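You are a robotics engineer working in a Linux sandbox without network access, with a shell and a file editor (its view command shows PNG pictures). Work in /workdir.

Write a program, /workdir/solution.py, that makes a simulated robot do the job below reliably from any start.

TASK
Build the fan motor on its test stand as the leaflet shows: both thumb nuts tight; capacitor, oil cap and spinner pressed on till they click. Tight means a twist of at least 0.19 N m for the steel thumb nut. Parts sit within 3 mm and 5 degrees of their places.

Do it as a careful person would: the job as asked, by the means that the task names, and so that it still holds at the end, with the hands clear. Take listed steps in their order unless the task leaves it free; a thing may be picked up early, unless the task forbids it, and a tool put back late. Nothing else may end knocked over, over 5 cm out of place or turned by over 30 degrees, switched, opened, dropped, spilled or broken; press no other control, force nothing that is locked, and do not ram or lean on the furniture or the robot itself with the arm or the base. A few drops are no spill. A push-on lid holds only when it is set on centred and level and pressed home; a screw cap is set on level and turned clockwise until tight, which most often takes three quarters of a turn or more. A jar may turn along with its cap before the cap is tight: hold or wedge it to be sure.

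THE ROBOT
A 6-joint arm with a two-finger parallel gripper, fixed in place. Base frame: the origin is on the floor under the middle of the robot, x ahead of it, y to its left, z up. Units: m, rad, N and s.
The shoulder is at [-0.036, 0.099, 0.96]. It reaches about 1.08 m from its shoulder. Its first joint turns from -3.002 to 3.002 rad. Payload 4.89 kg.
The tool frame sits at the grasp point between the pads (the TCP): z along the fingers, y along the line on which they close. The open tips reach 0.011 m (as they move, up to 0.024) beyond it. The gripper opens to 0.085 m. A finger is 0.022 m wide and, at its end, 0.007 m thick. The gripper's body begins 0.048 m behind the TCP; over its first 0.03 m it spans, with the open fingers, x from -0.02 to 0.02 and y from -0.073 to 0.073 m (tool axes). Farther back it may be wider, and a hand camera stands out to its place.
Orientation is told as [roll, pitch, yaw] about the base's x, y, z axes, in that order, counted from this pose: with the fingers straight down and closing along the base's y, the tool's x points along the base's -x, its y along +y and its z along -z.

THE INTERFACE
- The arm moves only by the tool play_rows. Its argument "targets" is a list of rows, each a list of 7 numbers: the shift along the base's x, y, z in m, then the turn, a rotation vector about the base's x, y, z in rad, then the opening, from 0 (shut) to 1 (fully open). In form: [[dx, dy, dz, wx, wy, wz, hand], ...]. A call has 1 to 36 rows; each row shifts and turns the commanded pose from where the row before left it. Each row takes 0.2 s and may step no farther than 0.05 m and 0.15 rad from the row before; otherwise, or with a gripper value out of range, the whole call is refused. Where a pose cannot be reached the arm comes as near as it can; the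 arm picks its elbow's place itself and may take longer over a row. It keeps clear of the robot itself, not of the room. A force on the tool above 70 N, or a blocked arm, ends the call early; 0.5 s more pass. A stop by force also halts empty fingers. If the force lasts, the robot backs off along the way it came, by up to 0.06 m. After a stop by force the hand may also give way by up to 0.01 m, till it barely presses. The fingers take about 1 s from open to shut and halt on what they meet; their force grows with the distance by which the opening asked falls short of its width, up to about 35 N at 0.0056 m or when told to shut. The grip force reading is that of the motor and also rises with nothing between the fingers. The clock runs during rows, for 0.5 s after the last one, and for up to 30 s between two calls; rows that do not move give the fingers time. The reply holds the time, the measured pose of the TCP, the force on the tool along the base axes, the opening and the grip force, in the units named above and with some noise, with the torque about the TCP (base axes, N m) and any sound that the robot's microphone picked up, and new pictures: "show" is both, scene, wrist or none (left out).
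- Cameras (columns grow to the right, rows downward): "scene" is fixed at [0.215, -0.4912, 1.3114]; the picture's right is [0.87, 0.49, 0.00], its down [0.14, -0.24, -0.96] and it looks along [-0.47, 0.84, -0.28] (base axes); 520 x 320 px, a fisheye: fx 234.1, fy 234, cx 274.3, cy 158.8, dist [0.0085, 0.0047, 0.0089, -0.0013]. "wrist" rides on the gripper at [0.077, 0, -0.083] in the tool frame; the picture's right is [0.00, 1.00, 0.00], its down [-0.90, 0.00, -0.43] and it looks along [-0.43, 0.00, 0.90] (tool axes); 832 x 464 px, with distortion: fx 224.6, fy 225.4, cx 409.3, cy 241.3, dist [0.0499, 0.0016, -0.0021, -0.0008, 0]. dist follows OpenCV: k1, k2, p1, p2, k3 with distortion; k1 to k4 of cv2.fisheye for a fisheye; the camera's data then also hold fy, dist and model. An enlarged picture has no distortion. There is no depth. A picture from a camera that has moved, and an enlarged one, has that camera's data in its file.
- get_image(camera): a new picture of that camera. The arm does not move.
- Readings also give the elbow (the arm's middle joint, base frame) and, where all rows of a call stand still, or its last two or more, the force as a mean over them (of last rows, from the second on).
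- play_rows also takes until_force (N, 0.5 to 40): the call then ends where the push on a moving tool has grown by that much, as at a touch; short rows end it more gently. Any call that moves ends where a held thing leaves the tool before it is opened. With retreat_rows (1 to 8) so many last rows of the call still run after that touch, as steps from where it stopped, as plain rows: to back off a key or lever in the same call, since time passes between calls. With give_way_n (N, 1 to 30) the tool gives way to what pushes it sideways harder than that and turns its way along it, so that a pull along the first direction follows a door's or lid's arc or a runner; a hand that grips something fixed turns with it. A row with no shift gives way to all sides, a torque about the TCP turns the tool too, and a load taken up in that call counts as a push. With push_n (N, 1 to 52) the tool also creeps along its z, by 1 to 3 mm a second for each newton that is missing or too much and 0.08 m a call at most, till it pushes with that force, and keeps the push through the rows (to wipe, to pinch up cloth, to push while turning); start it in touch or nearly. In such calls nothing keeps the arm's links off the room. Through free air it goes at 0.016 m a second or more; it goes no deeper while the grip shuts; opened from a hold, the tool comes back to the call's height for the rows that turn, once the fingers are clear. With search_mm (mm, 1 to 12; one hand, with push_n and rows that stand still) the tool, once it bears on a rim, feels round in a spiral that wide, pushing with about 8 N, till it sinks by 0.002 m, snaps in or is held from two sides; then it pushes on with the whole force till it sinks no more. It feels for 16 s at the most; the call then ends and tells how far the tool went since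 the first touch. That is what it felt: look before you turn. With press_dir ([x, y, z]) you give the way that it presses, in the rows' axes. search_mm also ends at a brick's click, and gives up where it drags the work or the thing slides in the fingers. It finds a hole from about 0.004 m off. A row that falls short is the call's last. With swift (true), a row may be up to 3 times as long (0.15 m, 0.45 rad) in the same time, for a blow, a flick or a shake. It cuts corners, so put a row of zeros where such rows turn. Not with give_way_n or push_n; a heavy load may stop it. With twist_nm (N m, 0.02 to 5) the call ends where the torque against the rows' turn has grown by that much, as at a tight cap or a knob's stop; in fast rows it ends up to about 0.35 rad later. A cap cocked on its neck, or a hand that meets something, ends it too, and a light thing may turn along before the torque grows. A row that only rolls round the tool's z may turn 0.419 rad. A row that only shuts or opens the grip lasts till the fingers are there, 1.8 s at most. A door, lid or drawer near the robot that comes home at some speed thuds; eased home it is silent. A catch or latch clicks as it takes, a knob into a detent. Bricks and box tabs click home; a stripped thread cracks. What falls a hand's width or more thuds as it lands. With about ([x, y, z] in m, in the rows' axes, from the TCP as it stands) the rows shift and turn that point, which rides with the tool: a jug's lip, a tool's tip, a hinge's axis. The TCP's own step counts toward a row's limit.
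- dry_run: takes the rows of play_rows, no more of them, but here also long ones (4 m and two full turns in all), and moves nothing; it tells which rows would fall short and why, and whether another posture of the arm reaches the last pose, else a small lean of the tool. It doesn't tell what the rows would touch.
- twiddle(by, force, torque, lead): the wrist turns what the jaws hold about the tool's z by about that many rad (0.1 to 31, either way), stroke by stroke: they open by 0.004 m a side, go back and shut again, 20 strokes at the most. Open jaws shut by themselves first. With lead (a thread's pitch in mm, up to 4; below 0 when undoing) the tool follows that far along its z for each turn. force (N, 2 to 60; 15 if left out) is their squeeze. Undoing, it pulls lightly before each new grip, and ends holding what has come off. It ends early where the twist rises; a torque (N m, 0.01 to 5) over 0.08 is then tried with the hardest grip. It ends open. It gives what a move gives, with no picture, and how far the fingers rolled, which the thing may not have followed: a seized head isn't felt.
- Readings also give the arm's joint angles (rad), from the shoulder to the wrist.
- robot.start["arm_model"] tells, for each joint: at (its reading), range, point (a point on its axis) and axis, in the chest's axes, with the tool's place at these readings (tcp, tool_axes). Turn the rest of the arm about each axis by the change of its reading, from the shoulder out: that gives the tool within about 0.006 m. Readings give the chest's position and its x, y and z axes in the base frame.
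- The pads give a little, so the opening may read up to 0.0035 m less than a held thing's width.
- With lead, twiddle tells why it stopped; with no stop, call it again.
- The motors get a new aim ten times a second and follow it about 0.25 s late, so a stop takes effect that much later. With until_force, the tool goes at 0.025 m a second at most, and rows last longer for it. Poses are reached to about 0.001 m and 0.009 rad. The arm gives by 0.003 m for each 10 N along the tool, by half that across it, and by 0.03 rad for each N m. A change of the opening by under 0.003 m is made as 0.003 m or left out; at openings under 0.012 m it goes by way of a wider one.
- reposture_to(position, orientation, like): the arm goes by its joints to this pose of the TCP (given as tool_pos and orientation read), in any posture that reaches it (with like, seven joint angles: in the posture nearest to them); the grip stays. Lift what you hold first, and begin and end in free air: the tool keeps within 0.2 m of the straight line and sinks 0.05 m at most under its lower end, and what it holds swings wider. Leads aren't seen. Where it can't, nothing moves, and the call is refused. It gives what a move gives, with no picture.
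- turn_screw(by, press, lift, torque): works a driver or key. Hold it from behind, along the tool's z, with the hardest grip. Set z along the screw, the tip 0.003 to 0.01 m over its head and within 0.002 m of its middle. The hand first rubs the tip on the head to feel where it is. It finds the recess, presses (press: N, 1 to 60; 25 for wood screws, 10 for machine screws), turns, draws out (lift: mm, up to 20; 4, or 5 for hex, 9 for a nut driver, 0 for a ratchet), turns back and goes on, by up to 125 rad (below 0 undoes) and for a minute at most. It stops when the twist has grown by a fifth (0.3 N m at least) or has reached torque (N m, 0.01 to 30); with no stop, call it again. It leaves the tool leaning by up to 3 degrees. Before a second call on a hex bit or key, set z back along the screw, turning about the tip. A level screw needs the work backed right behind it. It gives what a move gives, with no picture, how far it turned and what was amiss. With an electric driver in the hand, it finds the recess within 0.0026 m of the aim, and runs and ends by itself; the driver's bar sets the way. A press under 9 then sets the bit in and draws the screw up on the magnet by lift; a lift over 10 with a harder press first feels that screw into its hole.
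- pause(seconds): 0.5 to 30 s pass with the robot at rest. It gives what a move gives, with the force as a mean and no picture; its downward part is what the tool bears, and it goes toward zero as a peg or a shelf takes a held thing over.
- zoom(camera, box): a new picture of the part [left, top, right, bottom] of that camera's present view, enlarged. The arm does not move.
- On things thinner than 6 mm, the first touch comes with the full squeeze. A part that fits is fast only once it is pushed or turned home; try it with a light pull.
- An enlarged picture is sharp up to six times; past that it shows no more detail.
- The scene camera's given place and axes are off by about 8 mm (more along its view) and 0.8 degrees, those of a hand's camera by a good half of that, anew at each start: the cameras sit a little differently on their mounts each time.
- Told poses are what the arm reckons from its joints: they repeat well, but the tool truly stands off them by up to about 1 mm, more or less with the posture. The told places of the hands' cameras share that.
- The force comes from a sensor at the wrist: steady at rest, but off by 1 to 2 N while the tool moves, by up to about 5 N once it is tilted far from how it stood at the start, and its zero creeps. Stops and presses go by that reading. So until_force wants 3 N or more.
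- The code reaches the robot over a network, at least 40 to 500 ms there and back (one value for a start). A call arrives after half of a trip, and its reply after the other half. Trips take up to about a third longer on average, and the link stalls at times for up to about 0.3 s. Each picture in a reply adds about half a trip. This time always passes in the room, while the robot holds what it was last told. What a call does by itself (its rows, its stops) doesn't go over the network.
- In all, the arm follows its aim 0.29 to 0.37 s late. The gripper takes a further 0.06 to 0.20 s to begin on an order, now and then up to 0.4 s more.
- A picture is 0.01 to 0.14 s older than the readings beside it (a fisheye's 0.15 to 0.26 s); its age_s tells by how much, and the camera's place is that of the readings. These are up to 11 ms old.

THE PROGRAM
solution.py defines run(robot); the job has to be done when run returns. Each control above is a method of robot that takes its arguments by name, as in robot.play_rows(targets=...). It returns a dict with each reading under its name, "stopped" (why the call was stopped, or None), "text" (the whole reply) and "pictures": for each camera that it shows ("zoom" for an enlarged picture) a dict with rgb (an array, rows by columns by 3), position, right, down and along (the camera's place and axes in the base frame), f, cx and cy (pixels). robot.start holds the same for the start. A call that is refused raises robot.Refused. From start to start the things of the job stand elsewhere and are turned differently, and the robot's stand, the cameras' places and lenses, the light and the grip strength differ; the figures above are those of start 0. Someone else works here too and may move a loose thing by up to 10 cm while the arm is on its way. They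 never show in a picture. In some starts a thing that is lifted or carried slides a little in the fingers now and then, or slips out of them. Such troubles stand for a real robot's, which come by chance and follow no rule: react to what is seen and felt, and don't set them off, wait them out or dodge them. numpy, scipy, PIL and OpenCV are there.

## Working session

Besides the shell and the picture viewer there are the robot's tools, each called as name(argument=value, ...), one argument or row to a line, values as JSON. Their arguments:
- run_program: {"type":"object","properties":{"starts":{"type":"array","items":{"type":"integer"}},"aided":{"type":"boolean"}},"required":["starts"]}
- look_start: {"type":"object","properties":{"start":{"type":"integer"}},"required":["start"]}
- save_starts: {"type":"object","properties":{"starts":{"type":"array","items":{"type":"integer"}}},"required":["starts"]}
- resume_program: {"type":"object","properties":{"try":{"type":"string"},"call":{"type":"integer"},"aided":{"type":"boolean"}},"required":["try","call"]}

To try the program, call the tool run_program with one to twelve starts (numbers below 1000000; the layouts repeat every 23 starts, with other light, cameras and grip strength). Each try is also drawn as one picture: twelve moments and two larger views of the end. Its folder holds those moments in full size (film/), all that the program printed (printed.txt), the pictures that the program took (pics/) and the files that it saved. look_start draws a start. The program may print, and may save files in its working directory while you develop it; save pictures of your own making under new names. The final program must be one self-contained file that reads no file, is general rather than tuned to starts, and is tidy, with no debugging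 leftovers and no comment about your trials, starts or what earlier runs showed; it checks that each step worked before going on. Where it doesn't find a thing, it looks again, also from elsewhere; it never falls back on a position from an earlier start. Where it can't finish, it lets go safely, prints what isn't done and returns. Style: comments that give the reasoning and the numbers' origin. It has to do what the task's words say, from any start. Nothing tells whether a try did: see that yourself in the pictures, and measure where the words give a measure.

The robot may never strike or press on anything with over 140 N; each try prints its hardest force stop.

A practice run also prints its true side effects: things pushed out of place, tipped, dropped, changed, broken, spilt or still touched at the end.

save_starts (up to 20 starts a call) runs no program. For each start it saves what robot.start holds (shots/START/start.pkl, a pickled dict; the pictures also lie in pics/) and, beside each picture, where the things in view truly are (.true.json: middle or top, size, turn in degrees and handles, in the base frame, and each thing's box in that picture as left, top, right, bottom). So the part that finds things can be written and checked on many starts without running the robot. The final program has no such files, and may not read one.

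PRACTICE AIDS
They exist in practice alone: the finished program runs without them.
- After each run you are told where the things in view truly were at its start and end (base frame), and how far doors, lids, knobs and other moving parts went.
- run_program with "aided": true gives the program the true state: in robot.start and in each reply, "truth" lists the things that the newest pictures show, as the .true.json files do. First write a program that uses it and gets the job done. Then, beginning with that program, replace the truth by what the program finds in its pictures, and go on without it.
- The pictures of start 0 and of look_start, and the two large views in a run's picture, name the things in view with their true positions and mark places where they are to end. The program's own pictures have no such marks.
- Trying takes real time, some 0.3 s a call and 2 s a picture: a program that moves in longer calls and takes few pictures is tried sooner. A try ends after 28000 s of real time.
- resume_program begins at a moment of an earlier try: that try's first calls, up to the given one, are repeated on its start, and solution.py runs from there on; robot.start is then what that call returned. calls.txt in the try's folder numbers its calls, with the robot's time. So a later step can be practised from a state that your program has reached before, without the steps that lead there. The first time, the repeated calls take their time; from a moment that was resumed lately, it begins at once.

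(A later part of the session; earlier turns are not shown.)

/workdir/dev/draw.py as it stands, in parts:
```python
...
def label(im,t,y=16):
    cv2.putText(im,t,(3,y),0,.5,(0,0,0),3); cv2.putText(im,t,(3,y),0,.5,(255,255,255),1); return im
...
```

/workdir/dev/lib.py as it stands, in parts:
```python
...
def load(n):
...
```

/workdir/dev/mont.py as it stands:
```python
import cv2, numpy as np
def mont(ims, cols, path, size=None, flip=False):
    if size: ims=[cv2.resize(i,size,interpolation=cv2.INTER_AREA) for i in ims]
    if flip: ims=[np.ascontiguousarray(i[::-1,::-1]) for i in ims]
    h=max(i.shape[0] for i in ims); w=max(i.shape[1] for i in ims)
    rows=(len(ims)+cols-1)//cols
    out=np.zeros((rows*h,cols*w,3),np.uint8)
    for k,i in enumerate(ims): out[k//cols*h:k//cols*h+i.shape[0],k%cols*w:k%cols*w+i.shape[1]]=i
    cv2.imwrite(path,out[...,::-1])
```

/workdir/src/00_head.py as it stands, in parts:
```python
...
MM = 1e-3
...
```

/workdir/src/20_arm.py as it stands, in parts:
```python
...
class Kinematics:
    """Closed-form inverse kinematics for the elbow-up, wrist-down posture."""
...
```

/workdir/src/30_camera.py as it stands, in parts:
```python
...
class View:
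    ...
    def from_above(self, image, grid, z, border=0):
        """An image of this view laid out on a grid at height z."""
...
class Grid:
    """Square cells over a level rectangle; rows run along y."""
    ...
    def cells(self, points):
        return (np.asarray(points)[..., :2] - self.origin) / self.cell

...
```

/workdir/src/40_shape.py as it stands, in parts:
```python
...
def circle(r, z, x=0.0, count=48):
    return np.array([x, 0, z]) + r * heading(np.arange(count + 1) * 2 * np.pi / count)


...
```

```bash
cd /workdir && cat src/55_find.py dev/t10.py dev/collect.py dev/lib.py dev/draw.py
```

```text
# ------------------------------------------------------------- finding parts
# A colour is told by a = log(red / green) and b = log(green / blue). Shade hardly changes
# them, and a colour cast only shifts them; they are shifted back until felt is at (0, 0).

LEVEL = np.diag([30, 30, 30, 1e5, 1e5, 2.0])    # holds a fit upright
FLAT = np.diag([30, 30, 1e5, 1e5, 1e5, 2.0])    # and at its height, too
BENCH_COLOUR = np.array([0.40, 0.43])
STAND_COLOUR = np.array([-0.13, -0.03])
COLOURS = {
    "slate": lambda a, b: (abs(a + 0.135) < 0.05) & (abs(b + 0.03) < 0.065),
    "grey": lambda a, b: (abs(a + 0.005) < 0.075) & (abs(b + 0.105) < 0.09),
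    "white": lambda a, b: (abs(a) < 0.07) & (abs(b - 0.02) < 0.085),
    "red": lambda a, b: (a > 0.45) & (b < 0.25 * a),
    "teal": lambda a, b: (a < -0.3) & (abs(b + 0.05) < 0.15),
    "blue": lambda a, b: b < -0.3,
    "yellow": lambda a, b: (abs(a - 0.15) < 0.19) & (b > a + 0.45),
    "bronze": lambda a, b: (a > 0.25) & (b > a + 0.19) & (b < a + 0.7),
    "copper": lambda a, b: (a > 0.5) & (b > 0.55 * a) & (b < a + 0.2),
    "pine": lambda a, b: (abs(a - 0.16) < 0.1) & (abs(b - 0.27) < 0.15),
    "wood": lambda a, b: (a > 0.085) & (b > 0.45 * a + 0.08),
}


def chroma(rgb):
    tone = np.log(cv2.GaussianBlur(rgb.astype(np.float32), (0, 0), 1.3) + 8)
    return tone[..., :2] - tone[..., 1:]


def cast_by_bench(pictures):
    """The colour cast, from the commonest brown in some pictures: that of the bench top."""
    colours = np.vstack([chroma(rgb)[::4, ::4].reshape(-1, 2) for rgb in pictures])
    middle = BENCH_COLOUR + [0.05, 0.12]    # workshop light is warm
    for radius in (0.2, 0.15, 0.1):
        near = np.linalg.norm(colours - middle, axis=1) < radius
        middle = np.median(colours[near], axis=0) if near.any() else middle
    return middle - BENCH_COLOUR


def cast_by_stand(views, stand):
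    """The colour cast, more exactly, from the stand's plain plate."""
    spots = apply(stand, np.mgrid[-70:71:10, -45:46:10, 13:14].reshape(3, -1).T * MM)
    seen = [sample(chroma(view.rgb), view.project(spots)[None])[0][view.shows(view.project(spots))]
            for view in views]
    return np.median(np.vstack(seen), axis=0) - STAND_COLOUR


def paints(rgb, cast):
    """For each colour, the pixels that have it. Glare has no colour: it is steel or pale pine."""
    a, b = np.moveaxis(chroma(rgb) - cast, -1, 0)
    masks = {name: np.uint8(test(a, b)) for name, test in COLOURS.items()}
    masks["grey"] |= (rgb.min(2) > 240) | (rgb.min(2) > 215) & masks["white"]
    pale = (rgb[..., 0] > 235) & (b > 0.12)
    masks["pine"] |= pale
    masks["ground"] = masks["wood"] | masks["slate"] | pale
    return masks


def disc(radius):
    return cv2.getStructuringElement(cv2.MORPH_ELLIPSE, (2 * int(radius) + 1,) * 2)


def silhouette(view, points, grow):
    """The pixels that a thing covers, from the points of its skin."""
    mask = np.zeros(view.rgb.shape[:2], np.uint8)
    pixels = view.project(points)
    shown = view.shows(pixels, 0)
    if shown.any():
        u, v = np.rint(pixels[shown]).astype(int).T
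        mask[v, u] = 1
        mask = cv2.dilate(mask, disc((grow + 1.3 * MM) * view.scale(points[shown].mean(0))))
    return mask


def best_views(views, point, radius, most=5):
    """The views that show the most of a ball, from as many sides as can be."""
    def margin(view):
        pixel = view.project(point)
        return min(*pixel, *(view.size - pixel)) / abs(view.scale(point)) / radius

    left, chosen = sorted((v for v in views if margin(v) > 0.3), key=margin, reverse=True), []
    while left and len(chosen) < most:
        chosen.append(max(left, key=lambda v: min(margin(v), 1) * min(
            [angle(v.eye - point, other.eye - point) for other in chosen] + [0.5])))
        left.remove(chosen[-1])
    return chosen


class Thing:
    """A part, a board or the stand, where it is."""

    def __init__(self, kind, T, support=1.0):
        self.kind, self.pose, self.support = kind, T, support

    @property
    def centre(self):
        return at(self.pose, self.kind.core)

    @property
    def skin(self):
        return apply(self.pose, self.kind.shape.skin)


def screens(point, radius, things):
    """The things that may hide something of this radius at this point."""
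    return [(t.kind.shape, t.pose) for t in things if t.kind not in BOARDS and np.linalg.norm(
        at(t.pose, t.kind.shape.middle) - point) < t.kind.shape.radius + radius + 0.02]


class Search:
    """Looks for parts in a set of views: colour proposes a place, and edges decide."""

    def __init__(self, views, bench, cast, known=()):
        self.views, self.bench, self.known = views, bench, []
        corners = np.vstack([view.footprint(bench) for view in views])
        middle = np.median(corners, axis=0)
        self.grid = Grid(np.maximum(corners.min(0), middle - 0.65),
                         np.minimum(corners.max(0), middle + 0.65), 2 * MM)
        self.paint = {view: paints(view.rgb, cast) for view in views}
        self.taken = {view: np.zeros(view.rgb.shape[:2], np.uint8) for view in views}
        for thing in known:
            self.add(thing)
        self.backdrop = {view: self.wide_areas(view) for view in views}

    def add(self, thing):
        """Takes a thing as known. Parts may lie on a board, the stand's plate or the fan."""
        self.known.append(thing)
        if thing.kind not in (FAN, *BOARDS):
            skin = thing.skin[thing.kind.shape.skin[:, 2] > (15 * MM if thing.kind is STAND else -1)]
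            for view in self.views:
                self.taken[view] |= silhouette(view, skin, 1 * MM)

    def wide_areas(self, view):
        """What is not wood and is wider than any part: floor, mat, leaflet, the hand itself."""
        cell = 3 * MM * view.scale(view.on_level(view.size / 2, self.bench))
        other = 1 - (self.paint[view]["ground"] | self.taken[view])
        other = cv2.resize(np.float32(other), None, fx=1 / cell, fy=1 / cell, interpolation=cv2.INTER_AREA)
        wide = np.uint8(cv2.GaussianBlur(other * (1 - cv2.resize(
            self.paint[view]["teal"], other.shape[::-1])), (0, 0), 8) > 0.66)
        joined = cv2.morphologyEx(np.uint8(other > 0.5), cv2.MORPH_OPEN, disc(1))
        for _ in range(24):
            wide = cv2.dilate(wide, np.ones((3, 3))) & joined
        return cv2.resize(cv2.dilate(wide, disc(1)), tuple(view.size), interpolation=cv2.INTER_NEAREST)

    def share(self, masks, z):
        """For each cell at height z, the share of the views in which it is marked."""
        seen, marked = np.zeros((2, *self.grid.shape), np.float32)
        for view, mask in zip(self.views, masks):
            flat = view.from_above(mask + 1, self.grid, z)
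            seen += flat > 0
            marked += flat > 1
        return marked / (seen + 0.5) * (seen > 1)

    def seeds(self, kind):
        """Places where the views agree on a patch of the part's colour and size, clearest first."""
        masks = [self.paint[view][kind.colour] & ~self.taken[view] for view in self.views]
        if kind.colour in ("grey", "white"):
            masks = [mask & ~self.backdrop[view] for view, mask in zip(self.views, masks)]
        levels = self.bench + np.arange(8, 64, 4) * MM
        sigma, strength = 0.6 * kind.patch / self.grid.cell, []
        for z in levels:
            agreed = self.share(masks, z) ** 2
            strength.append(cv2.GaussianBlur(agreed, (0, 0), sigma)
                            - cv2.GaussianBlur(agreed, (0, 0), 2 * sigma))
        level, best = np.argmax(strength, axis=0), np.max(strength, axis=0)
        peaks = (best == cv2.dilate(best, np.ones((2 * int(1.5 * sigma) + 1,) * 2))) & (best > 0.004)
        return [self.grid.points([u, v], levels[level[v, u]])
                for v, u in sorted(np.argwhere(peaks), key=lambda cell: -best[tuple(cell)])]

    def slab(self, kind):
        """The stand or a board, or None: each large patch of its colour is tried turned four ways."""
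        agreed = self.share([self.paint[view][kind.colour] for view in self.views], self.bench + 0.01)
        agreed = cv2.morphologyEx(np.uint8(agreed > 0.4), cv2.MORPH_OPEN, disc(3))
        things = []
        for contour in cv2.findContours(agreed, cv2.RETR_EXTERNAL, cv2.CHAIN_APPROX_NONE)[0]:
            middle, size, yaw = cv2.minAreaRect(contour)
            middle = self.grid.points(middle, self.bench)
            free = all(np.linalg.norm(t.centre - middle) > 0.1 for t in self.known if t.kind.fixed)
            if min(size) * self.grid.cell < 1.2 * kind.patch or not free:
                continue
            rough = [shift(*middle) @ spin(yaw * DEG + k * np.pi / 2) for k in range(4)]
            rough += list(scan(kind.shape, kind.turns(0, 0), kind.core, middle + kind.core, 0.03,
                               best_views(self.views, middle, kind.patch, 9)))
            for T in rough:
                T[2, 3] = self.bench
                things.append(Thing(kind, *fit_edges(kind.shape, T, self.views, 8 * MM, FLAT, rounds=9)))
        best = max(things, key=lambda thing: thing.support, default=None)
        if DEBUG and best: print('   ', kind.name, sorted(round(t.support, 2) for t in things)[-5:])
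        return best if best and best.support > 0.6 * kind.clear else None

    def stands_out(self, thing, views):
        """Whether a thing shows its colour, and the bench or something known shows around it."""
        contrast, ground = [], []
        for view in views:
            inner = silhouette(view, thing.skin, 0) > self.taken[view]
            outer = silhouette(view, thing.skin, 7 * MM) > silhouette(view, thing.skin, 2 * MM)
            if inner.any() and outer.any():
                paint = self.paint[view]
                contrast.append(paint[thing.kind.colour][inner].mean() - paint[thing.kind.colour][outer].mean())
                ground.append((paint["ground"] | paint["teal"] | self.taken[view])[outer].mean())
        return len(ground) > 0 and np.mean(contrast) > 0.06 and np.mean(ground) > 0.35

    def settle(self, kind, T, views):
        """Fits a rough pose; what nearly stands upright is also tried as standing quite upright."""
        shape, hiding = kind.shape, screens(at(T, kind.core), kind.shape.radius, self.known)
        reach = max(2 * MM, shape.radius / 14)
        things = [Thing(kind, *fit_edges(shape, T, views, reach, screens=hiding))]
        T = things[0].pose
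        if angle(T[:3, 2], UP) < kind.vague:
            T = pose(swing(T[:3, 2], UP) @ T[:3, :3], at(T, kind.core)) @ shift(*-kind.core)
            T, support = fit_edges(shape, T, views, reach, LEVEL, hiding)
            things.append(Thing(kind, T, support + 0.03))
        return [t for t in things if -2 * MM < t.skin[:, 2].min() - self.bench < 32 * MM]

    def recognise(self, kind, seed, tilts, guesses=()):
        """The best pose of a kind of part near a seed, or None."""
        views = best_views(self.views, seed, kind.patch)
        if len(views) < 2:
            return None
        poses = list(guesses)
        for least, most in tilts:
            poses += list(scan(kind.shape, kind.turns(least, most), kind.core,
                               seed - min(0.25 * kind.patch, 8 * MM) * UP, 4 * MM + 0.4 * kind.patch,
                               views, 4 if most else 1))
        best = max((thing for T in poses for thing in self.settle(kind, T, views)),
                   key=lambda thing: thing.support, default=None)
        if DEBUG and best: print('   ', kind.name, np.round(np.array(tilts)/DEG).ravel(), seed.round(3), round(best.support, 2), self.stands_out(best, views))
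        if best and best.support > 0.55 * kind.clear and self.stands_out(best, views):
            return best
        return None

    def find(self, kind, count, thorough):
        """Up to count parts of a kind: only clear ones, or else the best at any tilt."""
        if kind.fixed:
            return [thing for thing in [self.slab(kind)] if thing]
        seeds, found = self.seeds(kind), []
        for tilts in kind.tilts if thorough else kind.tilts[:1]:
            for seed in seeds[:count + (3 if kind.folds else 6)]:
                thing = self.recognise(kind, seed, tilts)
                if thing is None:
                    continue
                rivals = [t for t in found if np.linalg.norm(t.centre - thing.centre) < kind.patch]
                if all(rival.support < thing.support for rival in rivals):
                    found = [t for t in found if t not in rivals] + [thing]
                found.sort(key=lambda t: -t.support)
                if len(found) >= count and found[count - 1].support > kind.clear:
                    return found[:count]
        return [thing for thing in found if thorough or thing.support > kind.clear][:count]

    def complete(self, wanted):
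        """Adds what is lacking of (kind, count) pairs. Doubtful things are left till the end,
        when everything that they might be taken for is known."""
        for thorough in (False, True):
            for kind, count in wanted:
                lacking = count - sum(thing.kind is kind for thing in self.known)
                for thing in self.find(kind, lacking, thorough) if lacking > 0 else ():
                    self.add(thing)


from draw import *
import lib
lib.DEBUG='-v' in sys.argv
bp=pickle.load(open('dev/boards.pkl','rb'))
for n in [int(a) for a in sys.argv[1:] if a!='-v']:
    d=load(n); vs=d['survey']; fits=pickle.load(open(f'dev/cal/fit{n}.pkl','rb')); t0=time.time(); rep=[]
    S=Search(vs,d['z'],cast_by_bench([v.rgb for v in vs])); S.complete([(STAND,1)]); c2=cast_by_stand(vs,S.known[0].pose)
    S=Search(vs,d['z'],c2,S.known); S.complete([(b,1) for b in BOARDS]); t1=time.time(); S.complete(KIT); known=S.known
    for K,cnt in KIT:
        if sum(t.kind is K for t in known)<cnt: rep.append('MISSING '+K.name)
    for K,T,t in [(kind_of(t['name']),T,t) for nm,T,s,t in fits]+[(BOARDS[k],bp[n,k],None) for k in (0,1)]:
        c=[th for th in known if th.kind is K]
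        if not c: rep.append('no '+K.name); continue
        th=min(c,key=lambda th:np.linalg.norm(th.centre-at(T,K.core))); e=np.linalg.norm(th.centre-at(T,K.core))/MM; a=angle(T[:3,2-2*K.fixed],th.pose[:3,2-2*K.fixed])/DEG
        if K.reversible: a=min(a,180-a)
        if K is SPINNER: a=abs(angle(th.pose[:3,2],UP)/DEG-t['tilt']); e=max(0,e-4)
        if e>2 or a>4: rep.append('%s e%.1f a%.0f s%.2f'%(K.name,e,a,th.support))
    print(n,'t',round(t1-t0),round(time.time()-t1),' '.join('%s%d'%(t.kind.name.split()[-1][:3],100*t.support) for t in known if t.support<t.kind.clear+.03),rep,flush=True)
    pickle.dump((c2,[(t.kind.name,t.pose,t.support) for t in known]),open(f'dev/cal/found{n}.pkl','wb'))
import pickle
LOG=[]
def snap(arm, P, mag, tag, c=None):
    w = arm.robot.start['pictures']['wrist']
    if c is None:
        T0 = Arm(arm.robot).tool
        C = arm.tool @ inv(T0) @ pose(np.array([w['right'], w['down'], w['along']]).T, w['position'])
        q = at(inv(C), P); x = q[:2]/q[2]; r2 = x@x
        c = x*(1+w['dist'][0]*r2)*w['f']+[w['cx'], w['cy']]
    h = np.array([416, 232])/mag; c = np.clip(c, h, np.array([832, 464])-h)
    z = arm.robot.zoom(camera='wrist', box=[float(v) for v in (*(c-h), *(c+h))])
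    LOG.append(dict(tag=tag, pic=z['pictures']['zoom'], tool=arm.tool, width=arm.width, truth=z.get('truth')))
def aim(P, R, dist, off):
    ray = R @ np.array([-np.sin(off), 0, np.cos(off)])
    return pose(R, P-dist*ray-R@CAMERA)
def run(robot):
    arm = Arm(robot); kin = arm.kin
    az = kin.azimuth(arm.tool[:3, 3])
    arm.follow(pose(tool_axes(az, 10*DEG), kin.base*[1,1,0]+0.56*heading(az)+1.15*UP), show='wrist')
    LOG.append(dict(tag='wide', pic=arm.reading['pictures']['wrist'], tool=arm.tool, truth=arm.reading['truth']))
    st = [t for t in arm.reading['truth']+robot.start['truth'] if t['name']=='motor test stand'][0]
    az = kin.azimuth(st['centre']); B = kin.base*[1,1,0]+0.76*UP
    for r, lean, off, offs in ((0.665, 0, 7, (-35, -21, -7, 7, 21, 35)), (0.87, 17, 10, (33, 22, 11, 0, -11, -22, -33))):
        for o in offs:
            a = az+o*DEG; P = B+r*heading(a)
            T = aim(P, tool_axes(a, lean*DEG), 0.37 if lean==0 else 0.41, off*DEG)
            ok = arm.follow(T); snap(arm, P, 2.4, 'survey')
            if not ok or not kin.reaches(T): print('short', r, o)
    P = B+0.71*heading(az)
    for yaw, lean, toward in ((-100, 0, 0), (-55, 35, -55), (0, 35, 0), (0, -15, 0), (55, 35, 55), (100, 0, 0)):
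        T = aim(P, tool_axes(az+yaw*DEG, lean*DEG, az+toward*DEG), 0.30 if lean<1 else 0.33, 5*DEG)
        if not kin.reaches(T): print('unreach', yaw, lean)
        ok = arm.follow(kin.drawn_in(T)); snap(arm, P, 2.4, 'cal')
        if not ok: print('short', yaw, lean, arm.reading['stopped'])
    snap(arm, None, 2.8, 'fingers', c=[416, 320])
    things = {}
    for l in LOG:
        for t in l['truth'] or []:
            if any(k in t['name'] for k in ('mount','bracket','bearing','felt','wound','rotor','spacer','fan blade','thumb','oil cap','spinner','run capacitor')) and 'board' not in t['name']:
                things[t['name'], tuple(t['centre'])] = t
    print(len(things))
    felt = 0
    for t in sorted(things.values(), key=lambda t: -kin.azimuth(t['centre'])):
        if 'felt' in t['name']:
            felt += 1
            if felt > 1: continue
        P = np.array(t['centre']); a = kin.azimuth(P); r = np.linalg.norm((P-kin.base)[:2])
        for side, back in ((-0.07, 0.0), (0.07, 0.09)):
            rc = min(r-back, 0.80-0.6*back); h = 0.25+max(0, P[2]-0.78)
            lean = max(0, np.arctan2(r-rc, 0.76+h-P[2])-20*DEG)
            R = tool_axes(a, lean); C = B+rc*heading(a)+side*heading(a+np.pi/2)+h*UP
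            ok = arm.follow(kin.drawn_in(pose(R, C-R@CAMERA)))
            if not ok: print('short', t['name'])
            snap(arm, P, np.linalg.norm(C-P)*464/225/(max(t['size'])*0.8+0.09), t['name']); LOG[-1]['thing'] = t
    for l in LOG: l['pic'] = dict(l['pic'], rgb=cv2.imencode('.png', l['pic']['rgb'])[1].tobytes())
    pickle.dump(dict(start=dict(robot.start), log=LOG), open('log.pkl', 'wb'))
import glob, pickle, time, sys, os
sys.path.insert(0,'/workdir/dev')
from mont import mont
for _f in sorted(glob.glob('/workdir/src/*.py')): exec(compile(open(_f).read(), _f, 'exec'))
np.set_printoptions(precision=4, suppress=True, linewidth=170)
def load(n):
    d=pickle.load(open(glob.glob(f'/workdir/runs/01[01]_start{n}/log.pkl')[0],'rb'))
    for l in d['log']:
        l['pic']['rgb']=cv2.imdecode(np.frombuffer(l['pic']['rgb'],np.uint8),1)
    cal=f'/workdir/dev/cal/{n}.pkl'
    c=pickle.load(open(cal,'rb')) if os.path.exists(cal) else None
    for l in d['log'][1:]: l['view']=View(l['pic'],l['tool'],c[0] if c else np.eye(4))
    d['survey']=[l['view'] for l in d['log'] if l['tag'] in('survey','cal')]
    if c:
        for v,p in zip(d['survey'],c[2]): v.pose=p
        d['z']=c[1]; d['mount']=c[0]
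    th={}
    for l in [d['start']]+d['log']:
        for t in l['truth'] or []: th[t['name'],tuple(t['centre'])]=t
    d['things']=list(th.values())
    return d
TRUE={'motor test stand':STAND,'run capacitor':CAPACITOR,'rubber mount':MOUNT,'red rear':REAR,'sleeve bearing':BEARING,'felt ring':FELT,'wound stator':STATOR,'cage rotor':ROTOR,'yellow spacer':SPACER,'silver front':FRONT,'thumb nut':NUT,'oil cap':CAP,'fan blade':FAN,'spinner':SPINNER}
def kind_of(name):
    for k,v in TRUE.items():
        if k in name: return v
def seeing(views,c,r=0.01): return [v for v in views if v.shows(v.project(np.array(c)),r*v.scale(np.array(c)))]
DEBUG=False
BYNAME={k.name:k for k in TRUE.values()}
def known_of(n):
    cast,f=pickle.load(open(f'/workdir/dev/cal/found{n}.pkl','rb')); k=[Thing(BYNAME[a],T,s) for a,T,s in f if s>.8*BYNAME[a].clear or a=='rotor']
    for nm,T,s,t in pickle.load(open(f'/workdir/dev/cal/fit{n}.pkl','rb')):
        th=Thing(BYNAME[nm],T)
        if all(np.linalg.norm(th.centre-o.centre)>.008 for o in k): k.append(th)
    return cast,k
BYNAME.update({b.name:b for b in BOARDS})
from lib import *
def overlay(view, items, crop=None, size=None, dots=True):
    im=view.rgb.copy(); off=np.zeros(2); k=1
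    if crop is not None:
        c=view.project(crop[0]); h=crop[1]*view.scale(crop[0]); k=size/(2*h); off=c-h
        im=cv2.warpAffine(im,np.array([[k,0,-off[0]*k],[0,k,-off[1]*k]]),(size,size),flags=cv2.INTER_CUBIC)
    for it in items:
        S,T=it[:2]; col=it[2] if len(it)>2 else (0,255,0)
        _,px,_,ln=outline_in(view,S,T)
        for u in (px[ln>0]-off)*k: cv2.circle(im,tuple(np.round(u*16).astype(int)),14,col,-1,cv2.LINE_AA,4)
    return np.ascontiguousarray(im[::-1,::-1])
def label(im,t,y=16):
    cv2.putText(im,t,(3,y),0,.5,(0,0,0),3); cv2.putText(im,t,(3,y),0,.5,(255,255,255),1); return im
def fit_dims(make,dims,free,obs,reaches=(3,2,1.5,1,.7,.5,.5,.5)):
    """obs: list of [T, views]; joint fit of poses and dims"""
    dims=dict(dims)
    for rc in reaches:
        S=make(**dims); Ss=[make(**dict(dims,**{f:dims[f]+1e-3})) for f in free]
        n=len(free); H=np.eye(n)*1e-2; g=np.zeros(n)
        for o in obs:
            o[0]=T=fit_edges(S,o[0],o[1],rc*MM,rounds=3)[0] if rc<=1 else o[0]
            Js=[];rs=[];ws=[]
            c=at(T,S.middle)
            for v in o[1]:
                P,px,nr,ln=outline_in(v,S,T); ok=ln>.3
                if ok.sum()<8: continue
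                sc=v.scale(c); wd=max(rc*MM*sc,2); off,cl=nearest_edge(v,px[ok],nr[ok],int(np.ceil(wd)))
                cols=[]
                for S2 in Ss:
                    p2=outline_in(v,S2,T)[1]
                    cols.append(dot(p2-px,nr)[ok]/1e-3 if p2.shape==px.shape else 0*off)
                flat=(px-v.centre)/v.f; pull=np.c_[nr,-dot(nr,flat)]@v.pose[:3,:3].T*v.scale(P)[:,None]
                Js.append(np.c_[np.array(cols).T,pull[ok]*MM,np.cross(P-c,pull)[ok]*.03]);rs.append(off);ws.append(cl*ln[ok]/sc/MM/(1+(off/(.35*wd))**2))
            J=np.vstack(Js);r=np.concatenate(rs);w=np.concatenate(ws)
            A=(J.T*w)@J; b=(J.T*w)@r; A[n:,n:]+=np.eye(6)*1e-1
            K=np.linalg.inv(A[n:,n:]); H+=A[:n,:n]-A[:n,n:]@K@A[n:,:n]; g+=b[:n]-A[:n,n:]@K@b[n:]
            o[2:]=[(K,A[n:,:n],b[n:],c)]
        x=np.linalg.solve(H,g)
        for f,e in zip(free,x): dims[f]+=e
        for o in obs:
            K,B,b,c=o[2]; s=K@(b-B@x); o[0]=pose(turn(s[3:]*.03),c+s[:3]*MM)@shift(*-c)@o[0]
    return dims
```

```bash
cd /workdir && cat dev/mkexp.py dev/exp2.py dev/t18.py; ls dev; cat dev/showlog.py; cat dev/mont.py
```

```text
# builds solution.py = src + embedded knowledge of a layout + an experiment file
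import sys,pickle,glob,numpy as np
n=int(sys.argv[1]); cast,f=pickle.load(open(f'dev/cal/found{n}.pkl','rb')); c=pickle.load(open(f'dev/cal/{n}.pkl','rb'))
s=''.join(open(x).read() for x in sorted(glob.glob('src/*.py')))
s+='\nDEBUG=False\nnp.set_printoptions(precision=2,suppress=True,linewidth=200)\nBY={k.name:k for k in [STAND,*BOARDS]+[k for k,_ in KIT]}\n'
s+='KNOWN=[Thing(BY[a],np.array(T)) for a,T in %r]\nMOUNT_ERR=np.array(%r)\nBENCH=%r\nCAST=np.array(%r)\n'%([(a,T.round(6).tolist()) for a,T,_ in f],c[0].tolist(),float(c[1]),[float(x) for x in cast])
st=pickle.load(open(f'shots/{n}/start.pkl','rb')); s+='START=%r\n'%{k:st[k] for k in ('arm_model','chest position')}
open('solution.py','w').write(s+open(sys.argv[2]).read())
import pickle
LOG=[]
def snap(arm,tag,c=(416,330),mag=3.0):
    h=np.array([416,232])/mag; c=np.clip(c,h,np.array([832,464])-h)
    z=arm.robot.zoom(camera='wrist',box=[float(v) for v in (*(c-h),*(c+h))])
    LOG.append(dict(tag=tag,pic=z['pictures']['zoom'],tool=arm.tool,width=arm.width,truth=z.get('truth')))
def say(arm,tag,S,G=None):
    r=arm.reading; T=inv(S)@arm.tool@(np.eye(4) if G is None else G)
    extra=[l[:75] for l in r['text'].split('\n') if not l.startswith(('clock','tool_pos','orientation','force','wrist_torque','width','finger_force','joint','elbow','chest'))]
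    print(tag,'t%.0f'%r['clock'],T[:3,3]/MM,'F',np.array(r['force']),'w%.1f ff%.0f'%(r['width']/MM,r['finger_force']),extra)
def run(robot):
    robot.start.update(START); arm=Arm(robot); kin=arm.kin; S=KNOWN[0].pose; used=[]
    syaw=np.arctan2(S[1,0],S[0,0])
    def near(y,period,ref): return ref+(y-ref+period/2)%period-period/2
    def hi(T,z=.98): T=T.copy(); T[2,3]=z; return kin.drawn_in(T)
    def screw(x,y):
        G=shift(0,.0012,.0242); c=at(S,[x,0,.1005])
        def tool(a): return pose(tool_axes(y+a*DEG),c)@inv(G)
        arm.grip(.033); arm.follow(tool(40))
        for k in range(40):
            arm.grip(.017); w=arm.width; t0=arm.reading['wrist_torque'][2]
            ok=arm.play([arm.row((0,0,-.00003),(0,0,-8*DEG))]*10,twist_nm=.1,about=list(map(float,c-arm.tool[:3,3])))
            print(k,'w%.1f'%(w/MM),t0,arm.reading['wrist_torque'],arm.reading['force'],'t%.0f'%arm.reading['clock'],arm.reading['stopped'])
            if not ok:
                for j in range(25):
                    arm.play([arm.row((0,0,0),(0,0,-3*DEG)),arm.row(),arm.row()],about=list(map(float,c-arm.tool[:3,3])))
                    print('  ',j,'yaw %.1f'%(arm.reading['orientation'][2]/DEG),arm.reading['wrist_torque'],arm.reading['force'],arm.reading['text'].split('chest axes')[-1][50:200].replace('\n',' '))
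                    if abs(arm.reading['wrist_torque'][2])>.33: break
                break
            arm.grip(.033); arm.follow(tool(40))
    def put(K,tipz,width,goal,entry,squeeze=6,press=0,idx=0):
        th=[t for t in KNOWN if t.kind is K and t not in used][idx]; used.append(th); P=th.pose
        if P[2,2]<0: P=P@shift(z=K.shape.height)@pose(turn([np.pi,0,0]))
        az=kin.azimuth(P[:3,3]); yaw=near(np.arctan2(P[1,0],P[0,0]),2*np.pi/K.folds,az) if K.folds else az
        R=frame(-P[:3,2],-heading(yaw)); T=pose(R,at(P,[0,0,tipz*MM+tip_reach(width*MM)]))
        arm.opening=min(width*MM+.016,FULL_OPENING)
        arm.follow(hi(arm.tool),hi(T),T@shift(z=-.03)); arm.follow(T,step=.005,until_force=6)
        arm.grip(max(width-squeeze,0)*MM); G=inv(T)@pose(frame(P[:3,2],heading(yaw)),P[:3,3]); say(arm,K.name+' gripped',P,G)
        G=inv(arm.tool)@T@G; G[1,3]=.0012
        arm.follow(arm.tool@shift(z=-.03),hi(arm.tool)); snap(arm,K.name+' held')
        y=near(syaw,np.pi,kin.azimuth(S[:3,3])); goal=np.array(goal)*MM
        def tool_at(z): return pose(spin(y)[:3,:3],at(S,[goal[0],goal[1],z]))@inv(G)
        arm.follow(hi(tool_at(0)),tool_at((entry+6)*MM)); [(arm.follow(tool_at((entry+3)*MM)),say(arm,' conv',S,G)) for _ in range(2)]; arm.follow(tool_at((entry+3)*MM)); say(arm,' above',S,G); snap(arm,K.name+' above')
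        for k in range(3):
            arm.follow(tool_at(goal[2]-.003),step=.004,until_force=5); say(arm,' down',S,G)
            z=(inv(S)@arm.tool@G)[2,3]
            if z<goal[2]+.003 or k==2: break
            arm.play([arm.row()]*5,push_n=8,search_mm=4); say(arm,' search',S,G)
            goal[:2]=(inv(S)@arm.tool@G)[:2,3]
        if press: arm.play([arm.row()]*10,push_n=press); say(arm,' press',S,G)
        if K is NUT: screw(goal[0],y)
        arm.grip(min(width*MM+.012,FULL_OPENING)); arm.follow(arm.tool@shift(z=-.07)); snap(arm,K.name+' after')
    try:
        used+=[[t for t in KNOWN if t.kind is K][0] for K in (NUT,BEARING,FELT)]; arm.opening=.019
        screw(-.036,near(syaw,np.pi,kin.azimuth(S[:3,3]))); arm.grip(.036); arm.follow(arm.tool@shift(z=-.07))
        put(NUT,11,25,(36,0,96.5),104)
        put(BEARING,7.5,15.6,(0,0,91),150); put(FELT,1,28,(0,0,97),150,4)
        put(CAP,8,34.3,(0,0,96),150,press=30)
        put(FAN,19,30,(0,0,111),150)
        put(SPINNER,2,22,(0,0,146),150,press=30)
    finally:
        for l in LOG: l['pic']=dict(l['pic'],rgb=cv2.imencode('.png',l['pic']['rgb'])[1].tobytes())
        pickle.dump(dict(log=LOG),open('log.pkl','wb'))
from draw import *
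ims=[]
def front(v,tool,w,keep=None):
    yy,zz=np.meshgrid(np.arange(-60,60.01,.1),np.arange(-45,6,.1)); P=apply(tool@shift(z=tip_reach(w*MM)),np.stack([0*yy+11,yy,zz],-1).reshape(-1,3)*MM).reshape(*yy.shape,3)
    im=sample(v.rgb,v.project(P)); g=sample(v.tone.mean(2),v.project(P))[150:380].mean(0); y=yy[0]
    gr=np.abs(np.gradient(g)); win=(abs(abs(y)-w/2-4)<6)
    a=gr*win; c=[np.sum(a*np.roll(a[::-1],k)) for k in range(-60,61)]; k=np.argmax(c)-60
    pk=[round(y[i],1) for i in range(1,len(y)-1) if a[i]>a[i-1] and a[i]>=a[i+1] and a[i]>.25*a.max()]
    return k*.05,[float(p) for p in pk],im
for n in (0,8):
  d=pickle.load(open(f'runs/014_start{n}/log.pkl','rb'))['log']; c=pickle.load(open(f'dev/cal/{n}.pkl','rb'))
  for l in d[:5]:
    l['pic']['rgb']=cv2.imdecode(np.frombuffer(l['pic']['rgb'],np.uint8),1); v=View(l['pic'],l['tool'],c[0]); w=l['width']/MM
    m,pk,im=front(v,l['tool'],w); print(n,round(w,1),round(m,2),pk)
    if l['tag']=='o25':
        for t in range(0,510,50): cv2.line(im,(590,t),(610,t),(0,255,0))
        cv2.line(im,(600,0),(600,510),(0,255,0)); ims.append(im[:,300:900])
mont(ims,2,'pics/v.png')
out=[]
for n in range(23):
    d=load(n); l=[l for l in d['log'] if l['tag']=='fingers'][0]; out.append(round(front(l['view'],l['tool'],85.2)[0],2))
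print(np.array(out))
M.pkl
ba.py
ba2.py
ba3.py
base.py
boards.pkl
cal
cal_old
col.pkl
collect.py
d0.npy
draw.py
exp1.py
exp2.py
exp3.py
exp4.py
exp5.py
exp6.py
exp7.py
fit0.py
lib.py
mkexp.py
mont.py
showlog.py
t1.py
t10.py
t10_a.txt
t10_b.txt
t11.py
t12.py
t13.py
t14.py
t15.py
t16.py
t17.py
t18.py
t19.py
t2.py
t20.py
t21.py
t22.py
t3.py
t4.py
t5.py
t6.py
t7.py
t8.py
t9.py
t_cal.py
import sys,pickle,cv2,numpy as np
sys.path.insert(0,'/workdir/dev')
from mont import mont
d=pickle.load(open(sys.argv[1]+'/log.pkl','rb'))['log']; sel=sys.argv[2].split(',') if len(sys.argv)>2 else ['']
ims=[]
for k,l in enumerate(d):
    if any(s in l['tag'] for s in sel):
        im=cv2.imdecode(np.frombuffer(l['pic']['rgb'],np.uint8),1)[::-1,::-1][:,160:-160].copy(); im=cv2.resize(im,(384,346),interpolation=cv2.INTER_AREA)
        cv2.putText(im,'%d %s'%(k,l['tag']),(3,16),0,.5,(0,0,0),3); cv2.putText(im,'%d %s'%(k,l['tag']),(3,16),0,.5,(255,255,255),1); ims.append(im)
mont(ims,4,'pics/v.png')
import cv2, numpy as np
def mont(ims, cols, path, size=None, flip=False):
    if size: ims=[cv2.resize(i,size,interpolation=cv2.INTER_AREA) for i in ims]
    if flip: ims=[np.ascontiguousarray(i[::-1,::-1]) for i in ims]
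    h=max(i.shape[0] for i in ims); w=max(i.shape[1] for i in ims)
    rows=(len(ims)+cols-1)//cols
    out=np.zeros((rows*h,cols*w,3),np.uint8)
    for k,i in enumerate(ims): out[k//cols*h:k//cols*h+i.shape[0],k%cols*w:k%cols*w+i.shape[1]]=i
    cv2.imwrite(path,out[...,::-1])
```

View /workdir/start0/pics/000_scene.png

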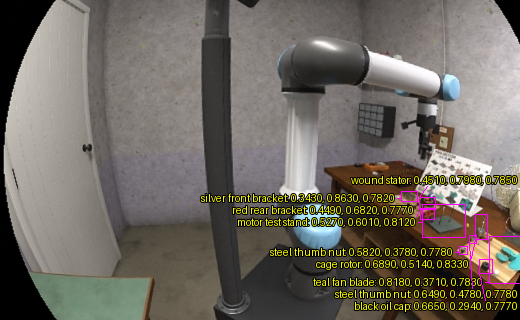

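View /workdir/start0/pics/000_wrist.png

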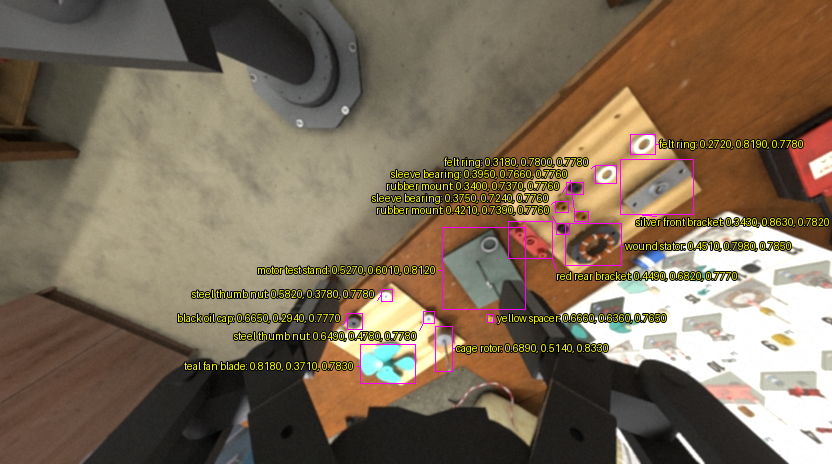

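```bash
cd /workdir && export OMP_NUM_THREADS=1 OPENBLAS_NUM_THREADS=1 && cat > dev/t23.py <<'EOF'
from draw import *
ims=[]
for n in [int(a) for a in sys.argv[1:]]:
    d=load(n); l=d['log'][0]; im=l['pic']['rgb'][::-1,::-1].copy()
    ims.append(label(im[60:400,100:740].copy(),str(n)))
mont(ims,2,'pics/v.png')
EOF
python dev/t23.py 0 2 5 7 17 21; python - <<'EOF'
import pickle
st=pickle.load(open('/workdir/shots/0/start.pkl','rb'))
print({k:v for k,v in st.items() if k not in('pictures','text')})
print({k:v for k,v in st['pictures']['wrist'].items() if k!='rgb'})
EOF
```

```text
{'stopped': None, 'clock': 0.0, 'tool_pos': [0.3216, 0.4404, 1.1192], 'orientation': [0.0, 0.0, 0.0], 'force': [0.0, 0.0, 0.0], 'wrist_torque': [0.0, 0.0, 0.0], 'width': 0.0852, 'finger_force': 0.1, 'joint angles': [0.77, 0.007, 0.0, 1.625, 1.632, 1.571, 0.77], 'elbow': [0.0572, 0.0071, 1.3849], 'chest position': [0.0001, -0.0, 0.9601], 'chest axes': [[1.0, 0.0, 0.0], [0.0, 1.0, 0.0], [0.0, 0.0, 1.0]], 'arm_model': {'at': [0.77039, 0.00716, 0.0, 1.62473, 1.63223, 1.57062, 0.76969], 'range': [[-2.96706, 2.96706], [-1.65806, 1.95477], [0.0, 0.0], [0.03491, 2.86234], [-1.15192, 4.76475], [-2.96706, 2.96706], [-3.05433, 3.05433]], 'point': [[0.06, 0.0, 0.0], [-0.0361, 0.099, 0.0], [-0.0361, 0.099, 0.0], [0.0573, 0.0071, 0.425], [0.3381, 0.2796, 0.4011], [0.2496, 0.3707, 0.4011], [0.3214, 0.4404, 0.3012]], 'axis': [[0.0, 0.0, 1.0], [-0.6964, 0.7177, 0.0], [0.0, 0.0, 0.0], [-0.6964, 0.7177, 0.0], [0.6964, -0.7177, 0.0], [-0.7177, -0.6964, -0.0005], [0.0003, 0.0004, -1.0]], 'slides': [False, False, False, False, False, False, False], 'tcp': [0.3215, 0.4405, 0.1591], 'tool_axes': [[-1.0, -0.0006, -0.0003], [-0.0006, 1.0, 0.0004], [0.0003, 0.0004, -1.0]]}}
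{'position': array([0.2444, 0.4413, 1.2026]), 'right': array([-2.e-03,  1.e+00,  1.e-04]), 'down': array([0.9037, 0.0017, 0.4281]), 'along': array([ 0.4281,  0.0011, -0.9037]), 'f': 224.6, 'cx': 409.3, 'cy': 241.3, 'fy': 225.4, 'dist': array([ 0.0499,  0.0016, -0.0021, -0.0008,  0.    ]), 'model': 'radial', 'age_s': 0.051}
```

View /workdir/pics/v.png

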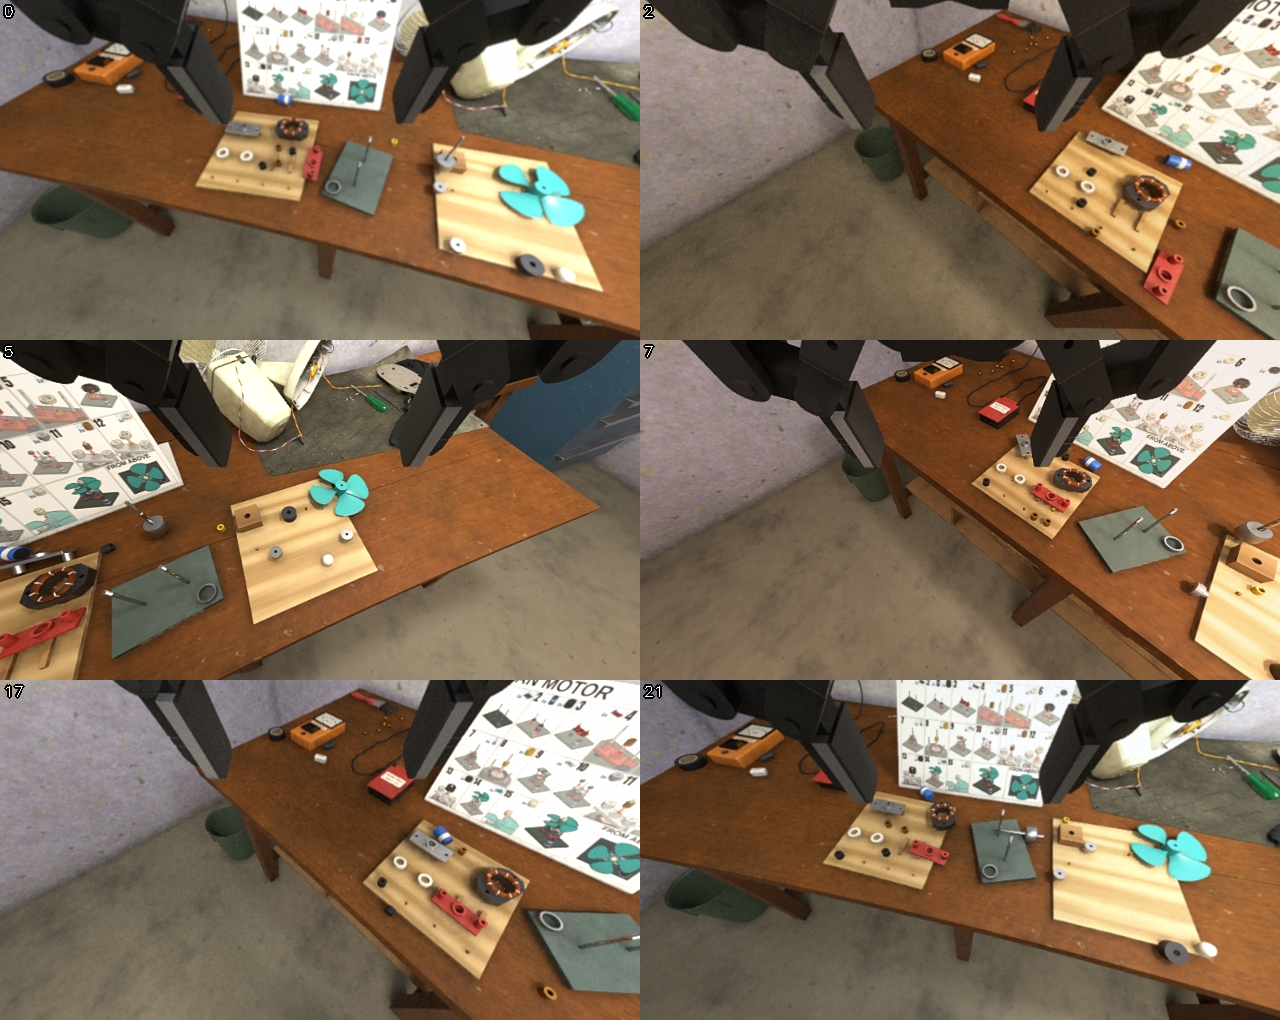

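```bash
cd /workdir && export OMP_NUM_THREADS=1 OPENBLAS_NUM_THREADS=1 && cat > dev/t24.py <<'EOF'
from draw import *
ims=[]
for n in [int(a) for a in sys.argv[1:]]:
    d=load(n); vs=[l['view'] for l in d['log'] if l['tag']=='survey']
    st=pickle.load(open(f'shots/{n}/start.pkl','rb')); kin=Kinematics(st)
    g=Grid((0.1,0.1),(1.05,1.1),1.5*MM); acc=np.zeros((*g.shape,3),np.float32); w=np.zeros(g.shape,np.float32)
    for v in vs:
        H,W=v.rgb.shape[:2]; m=np.float32(np.minimum.outer(np.minimum(np.arange(H),H-np.arange(H))/H,np.minimum(np.arange(W),W-np.arange(W))/W))**4+1e-9
        mm=v.from_above(m,g,d['z']+.01); acc+=v.from_above(v.rgb,g,d['z']+.01)*mm[...,None]; w+=mm
    im=np.uint8(acc/(w[...,None]+1e-12))
    for r in (.6,.8,.92,1.0): cv2.circle(im,tuple(np.int32(g.cells(kin.base))),int(r/g.cell),(0,255,255),1)
    M=cv2.getRotationMatrix2D((330,330),-45,1.0); im=cv2.warpAffine(im[::-1].copy(),cv2.getRotationMatrix2D((330,330),45,1),(660,660))[110:470,0:660]
    ims.append(label(im.copy(),str(n)))
mont(ims,2,'pics/v.png')
EOF
python dev/t24.py 0 2 5 7 10 11 16 21
```

```text
(no output)
```

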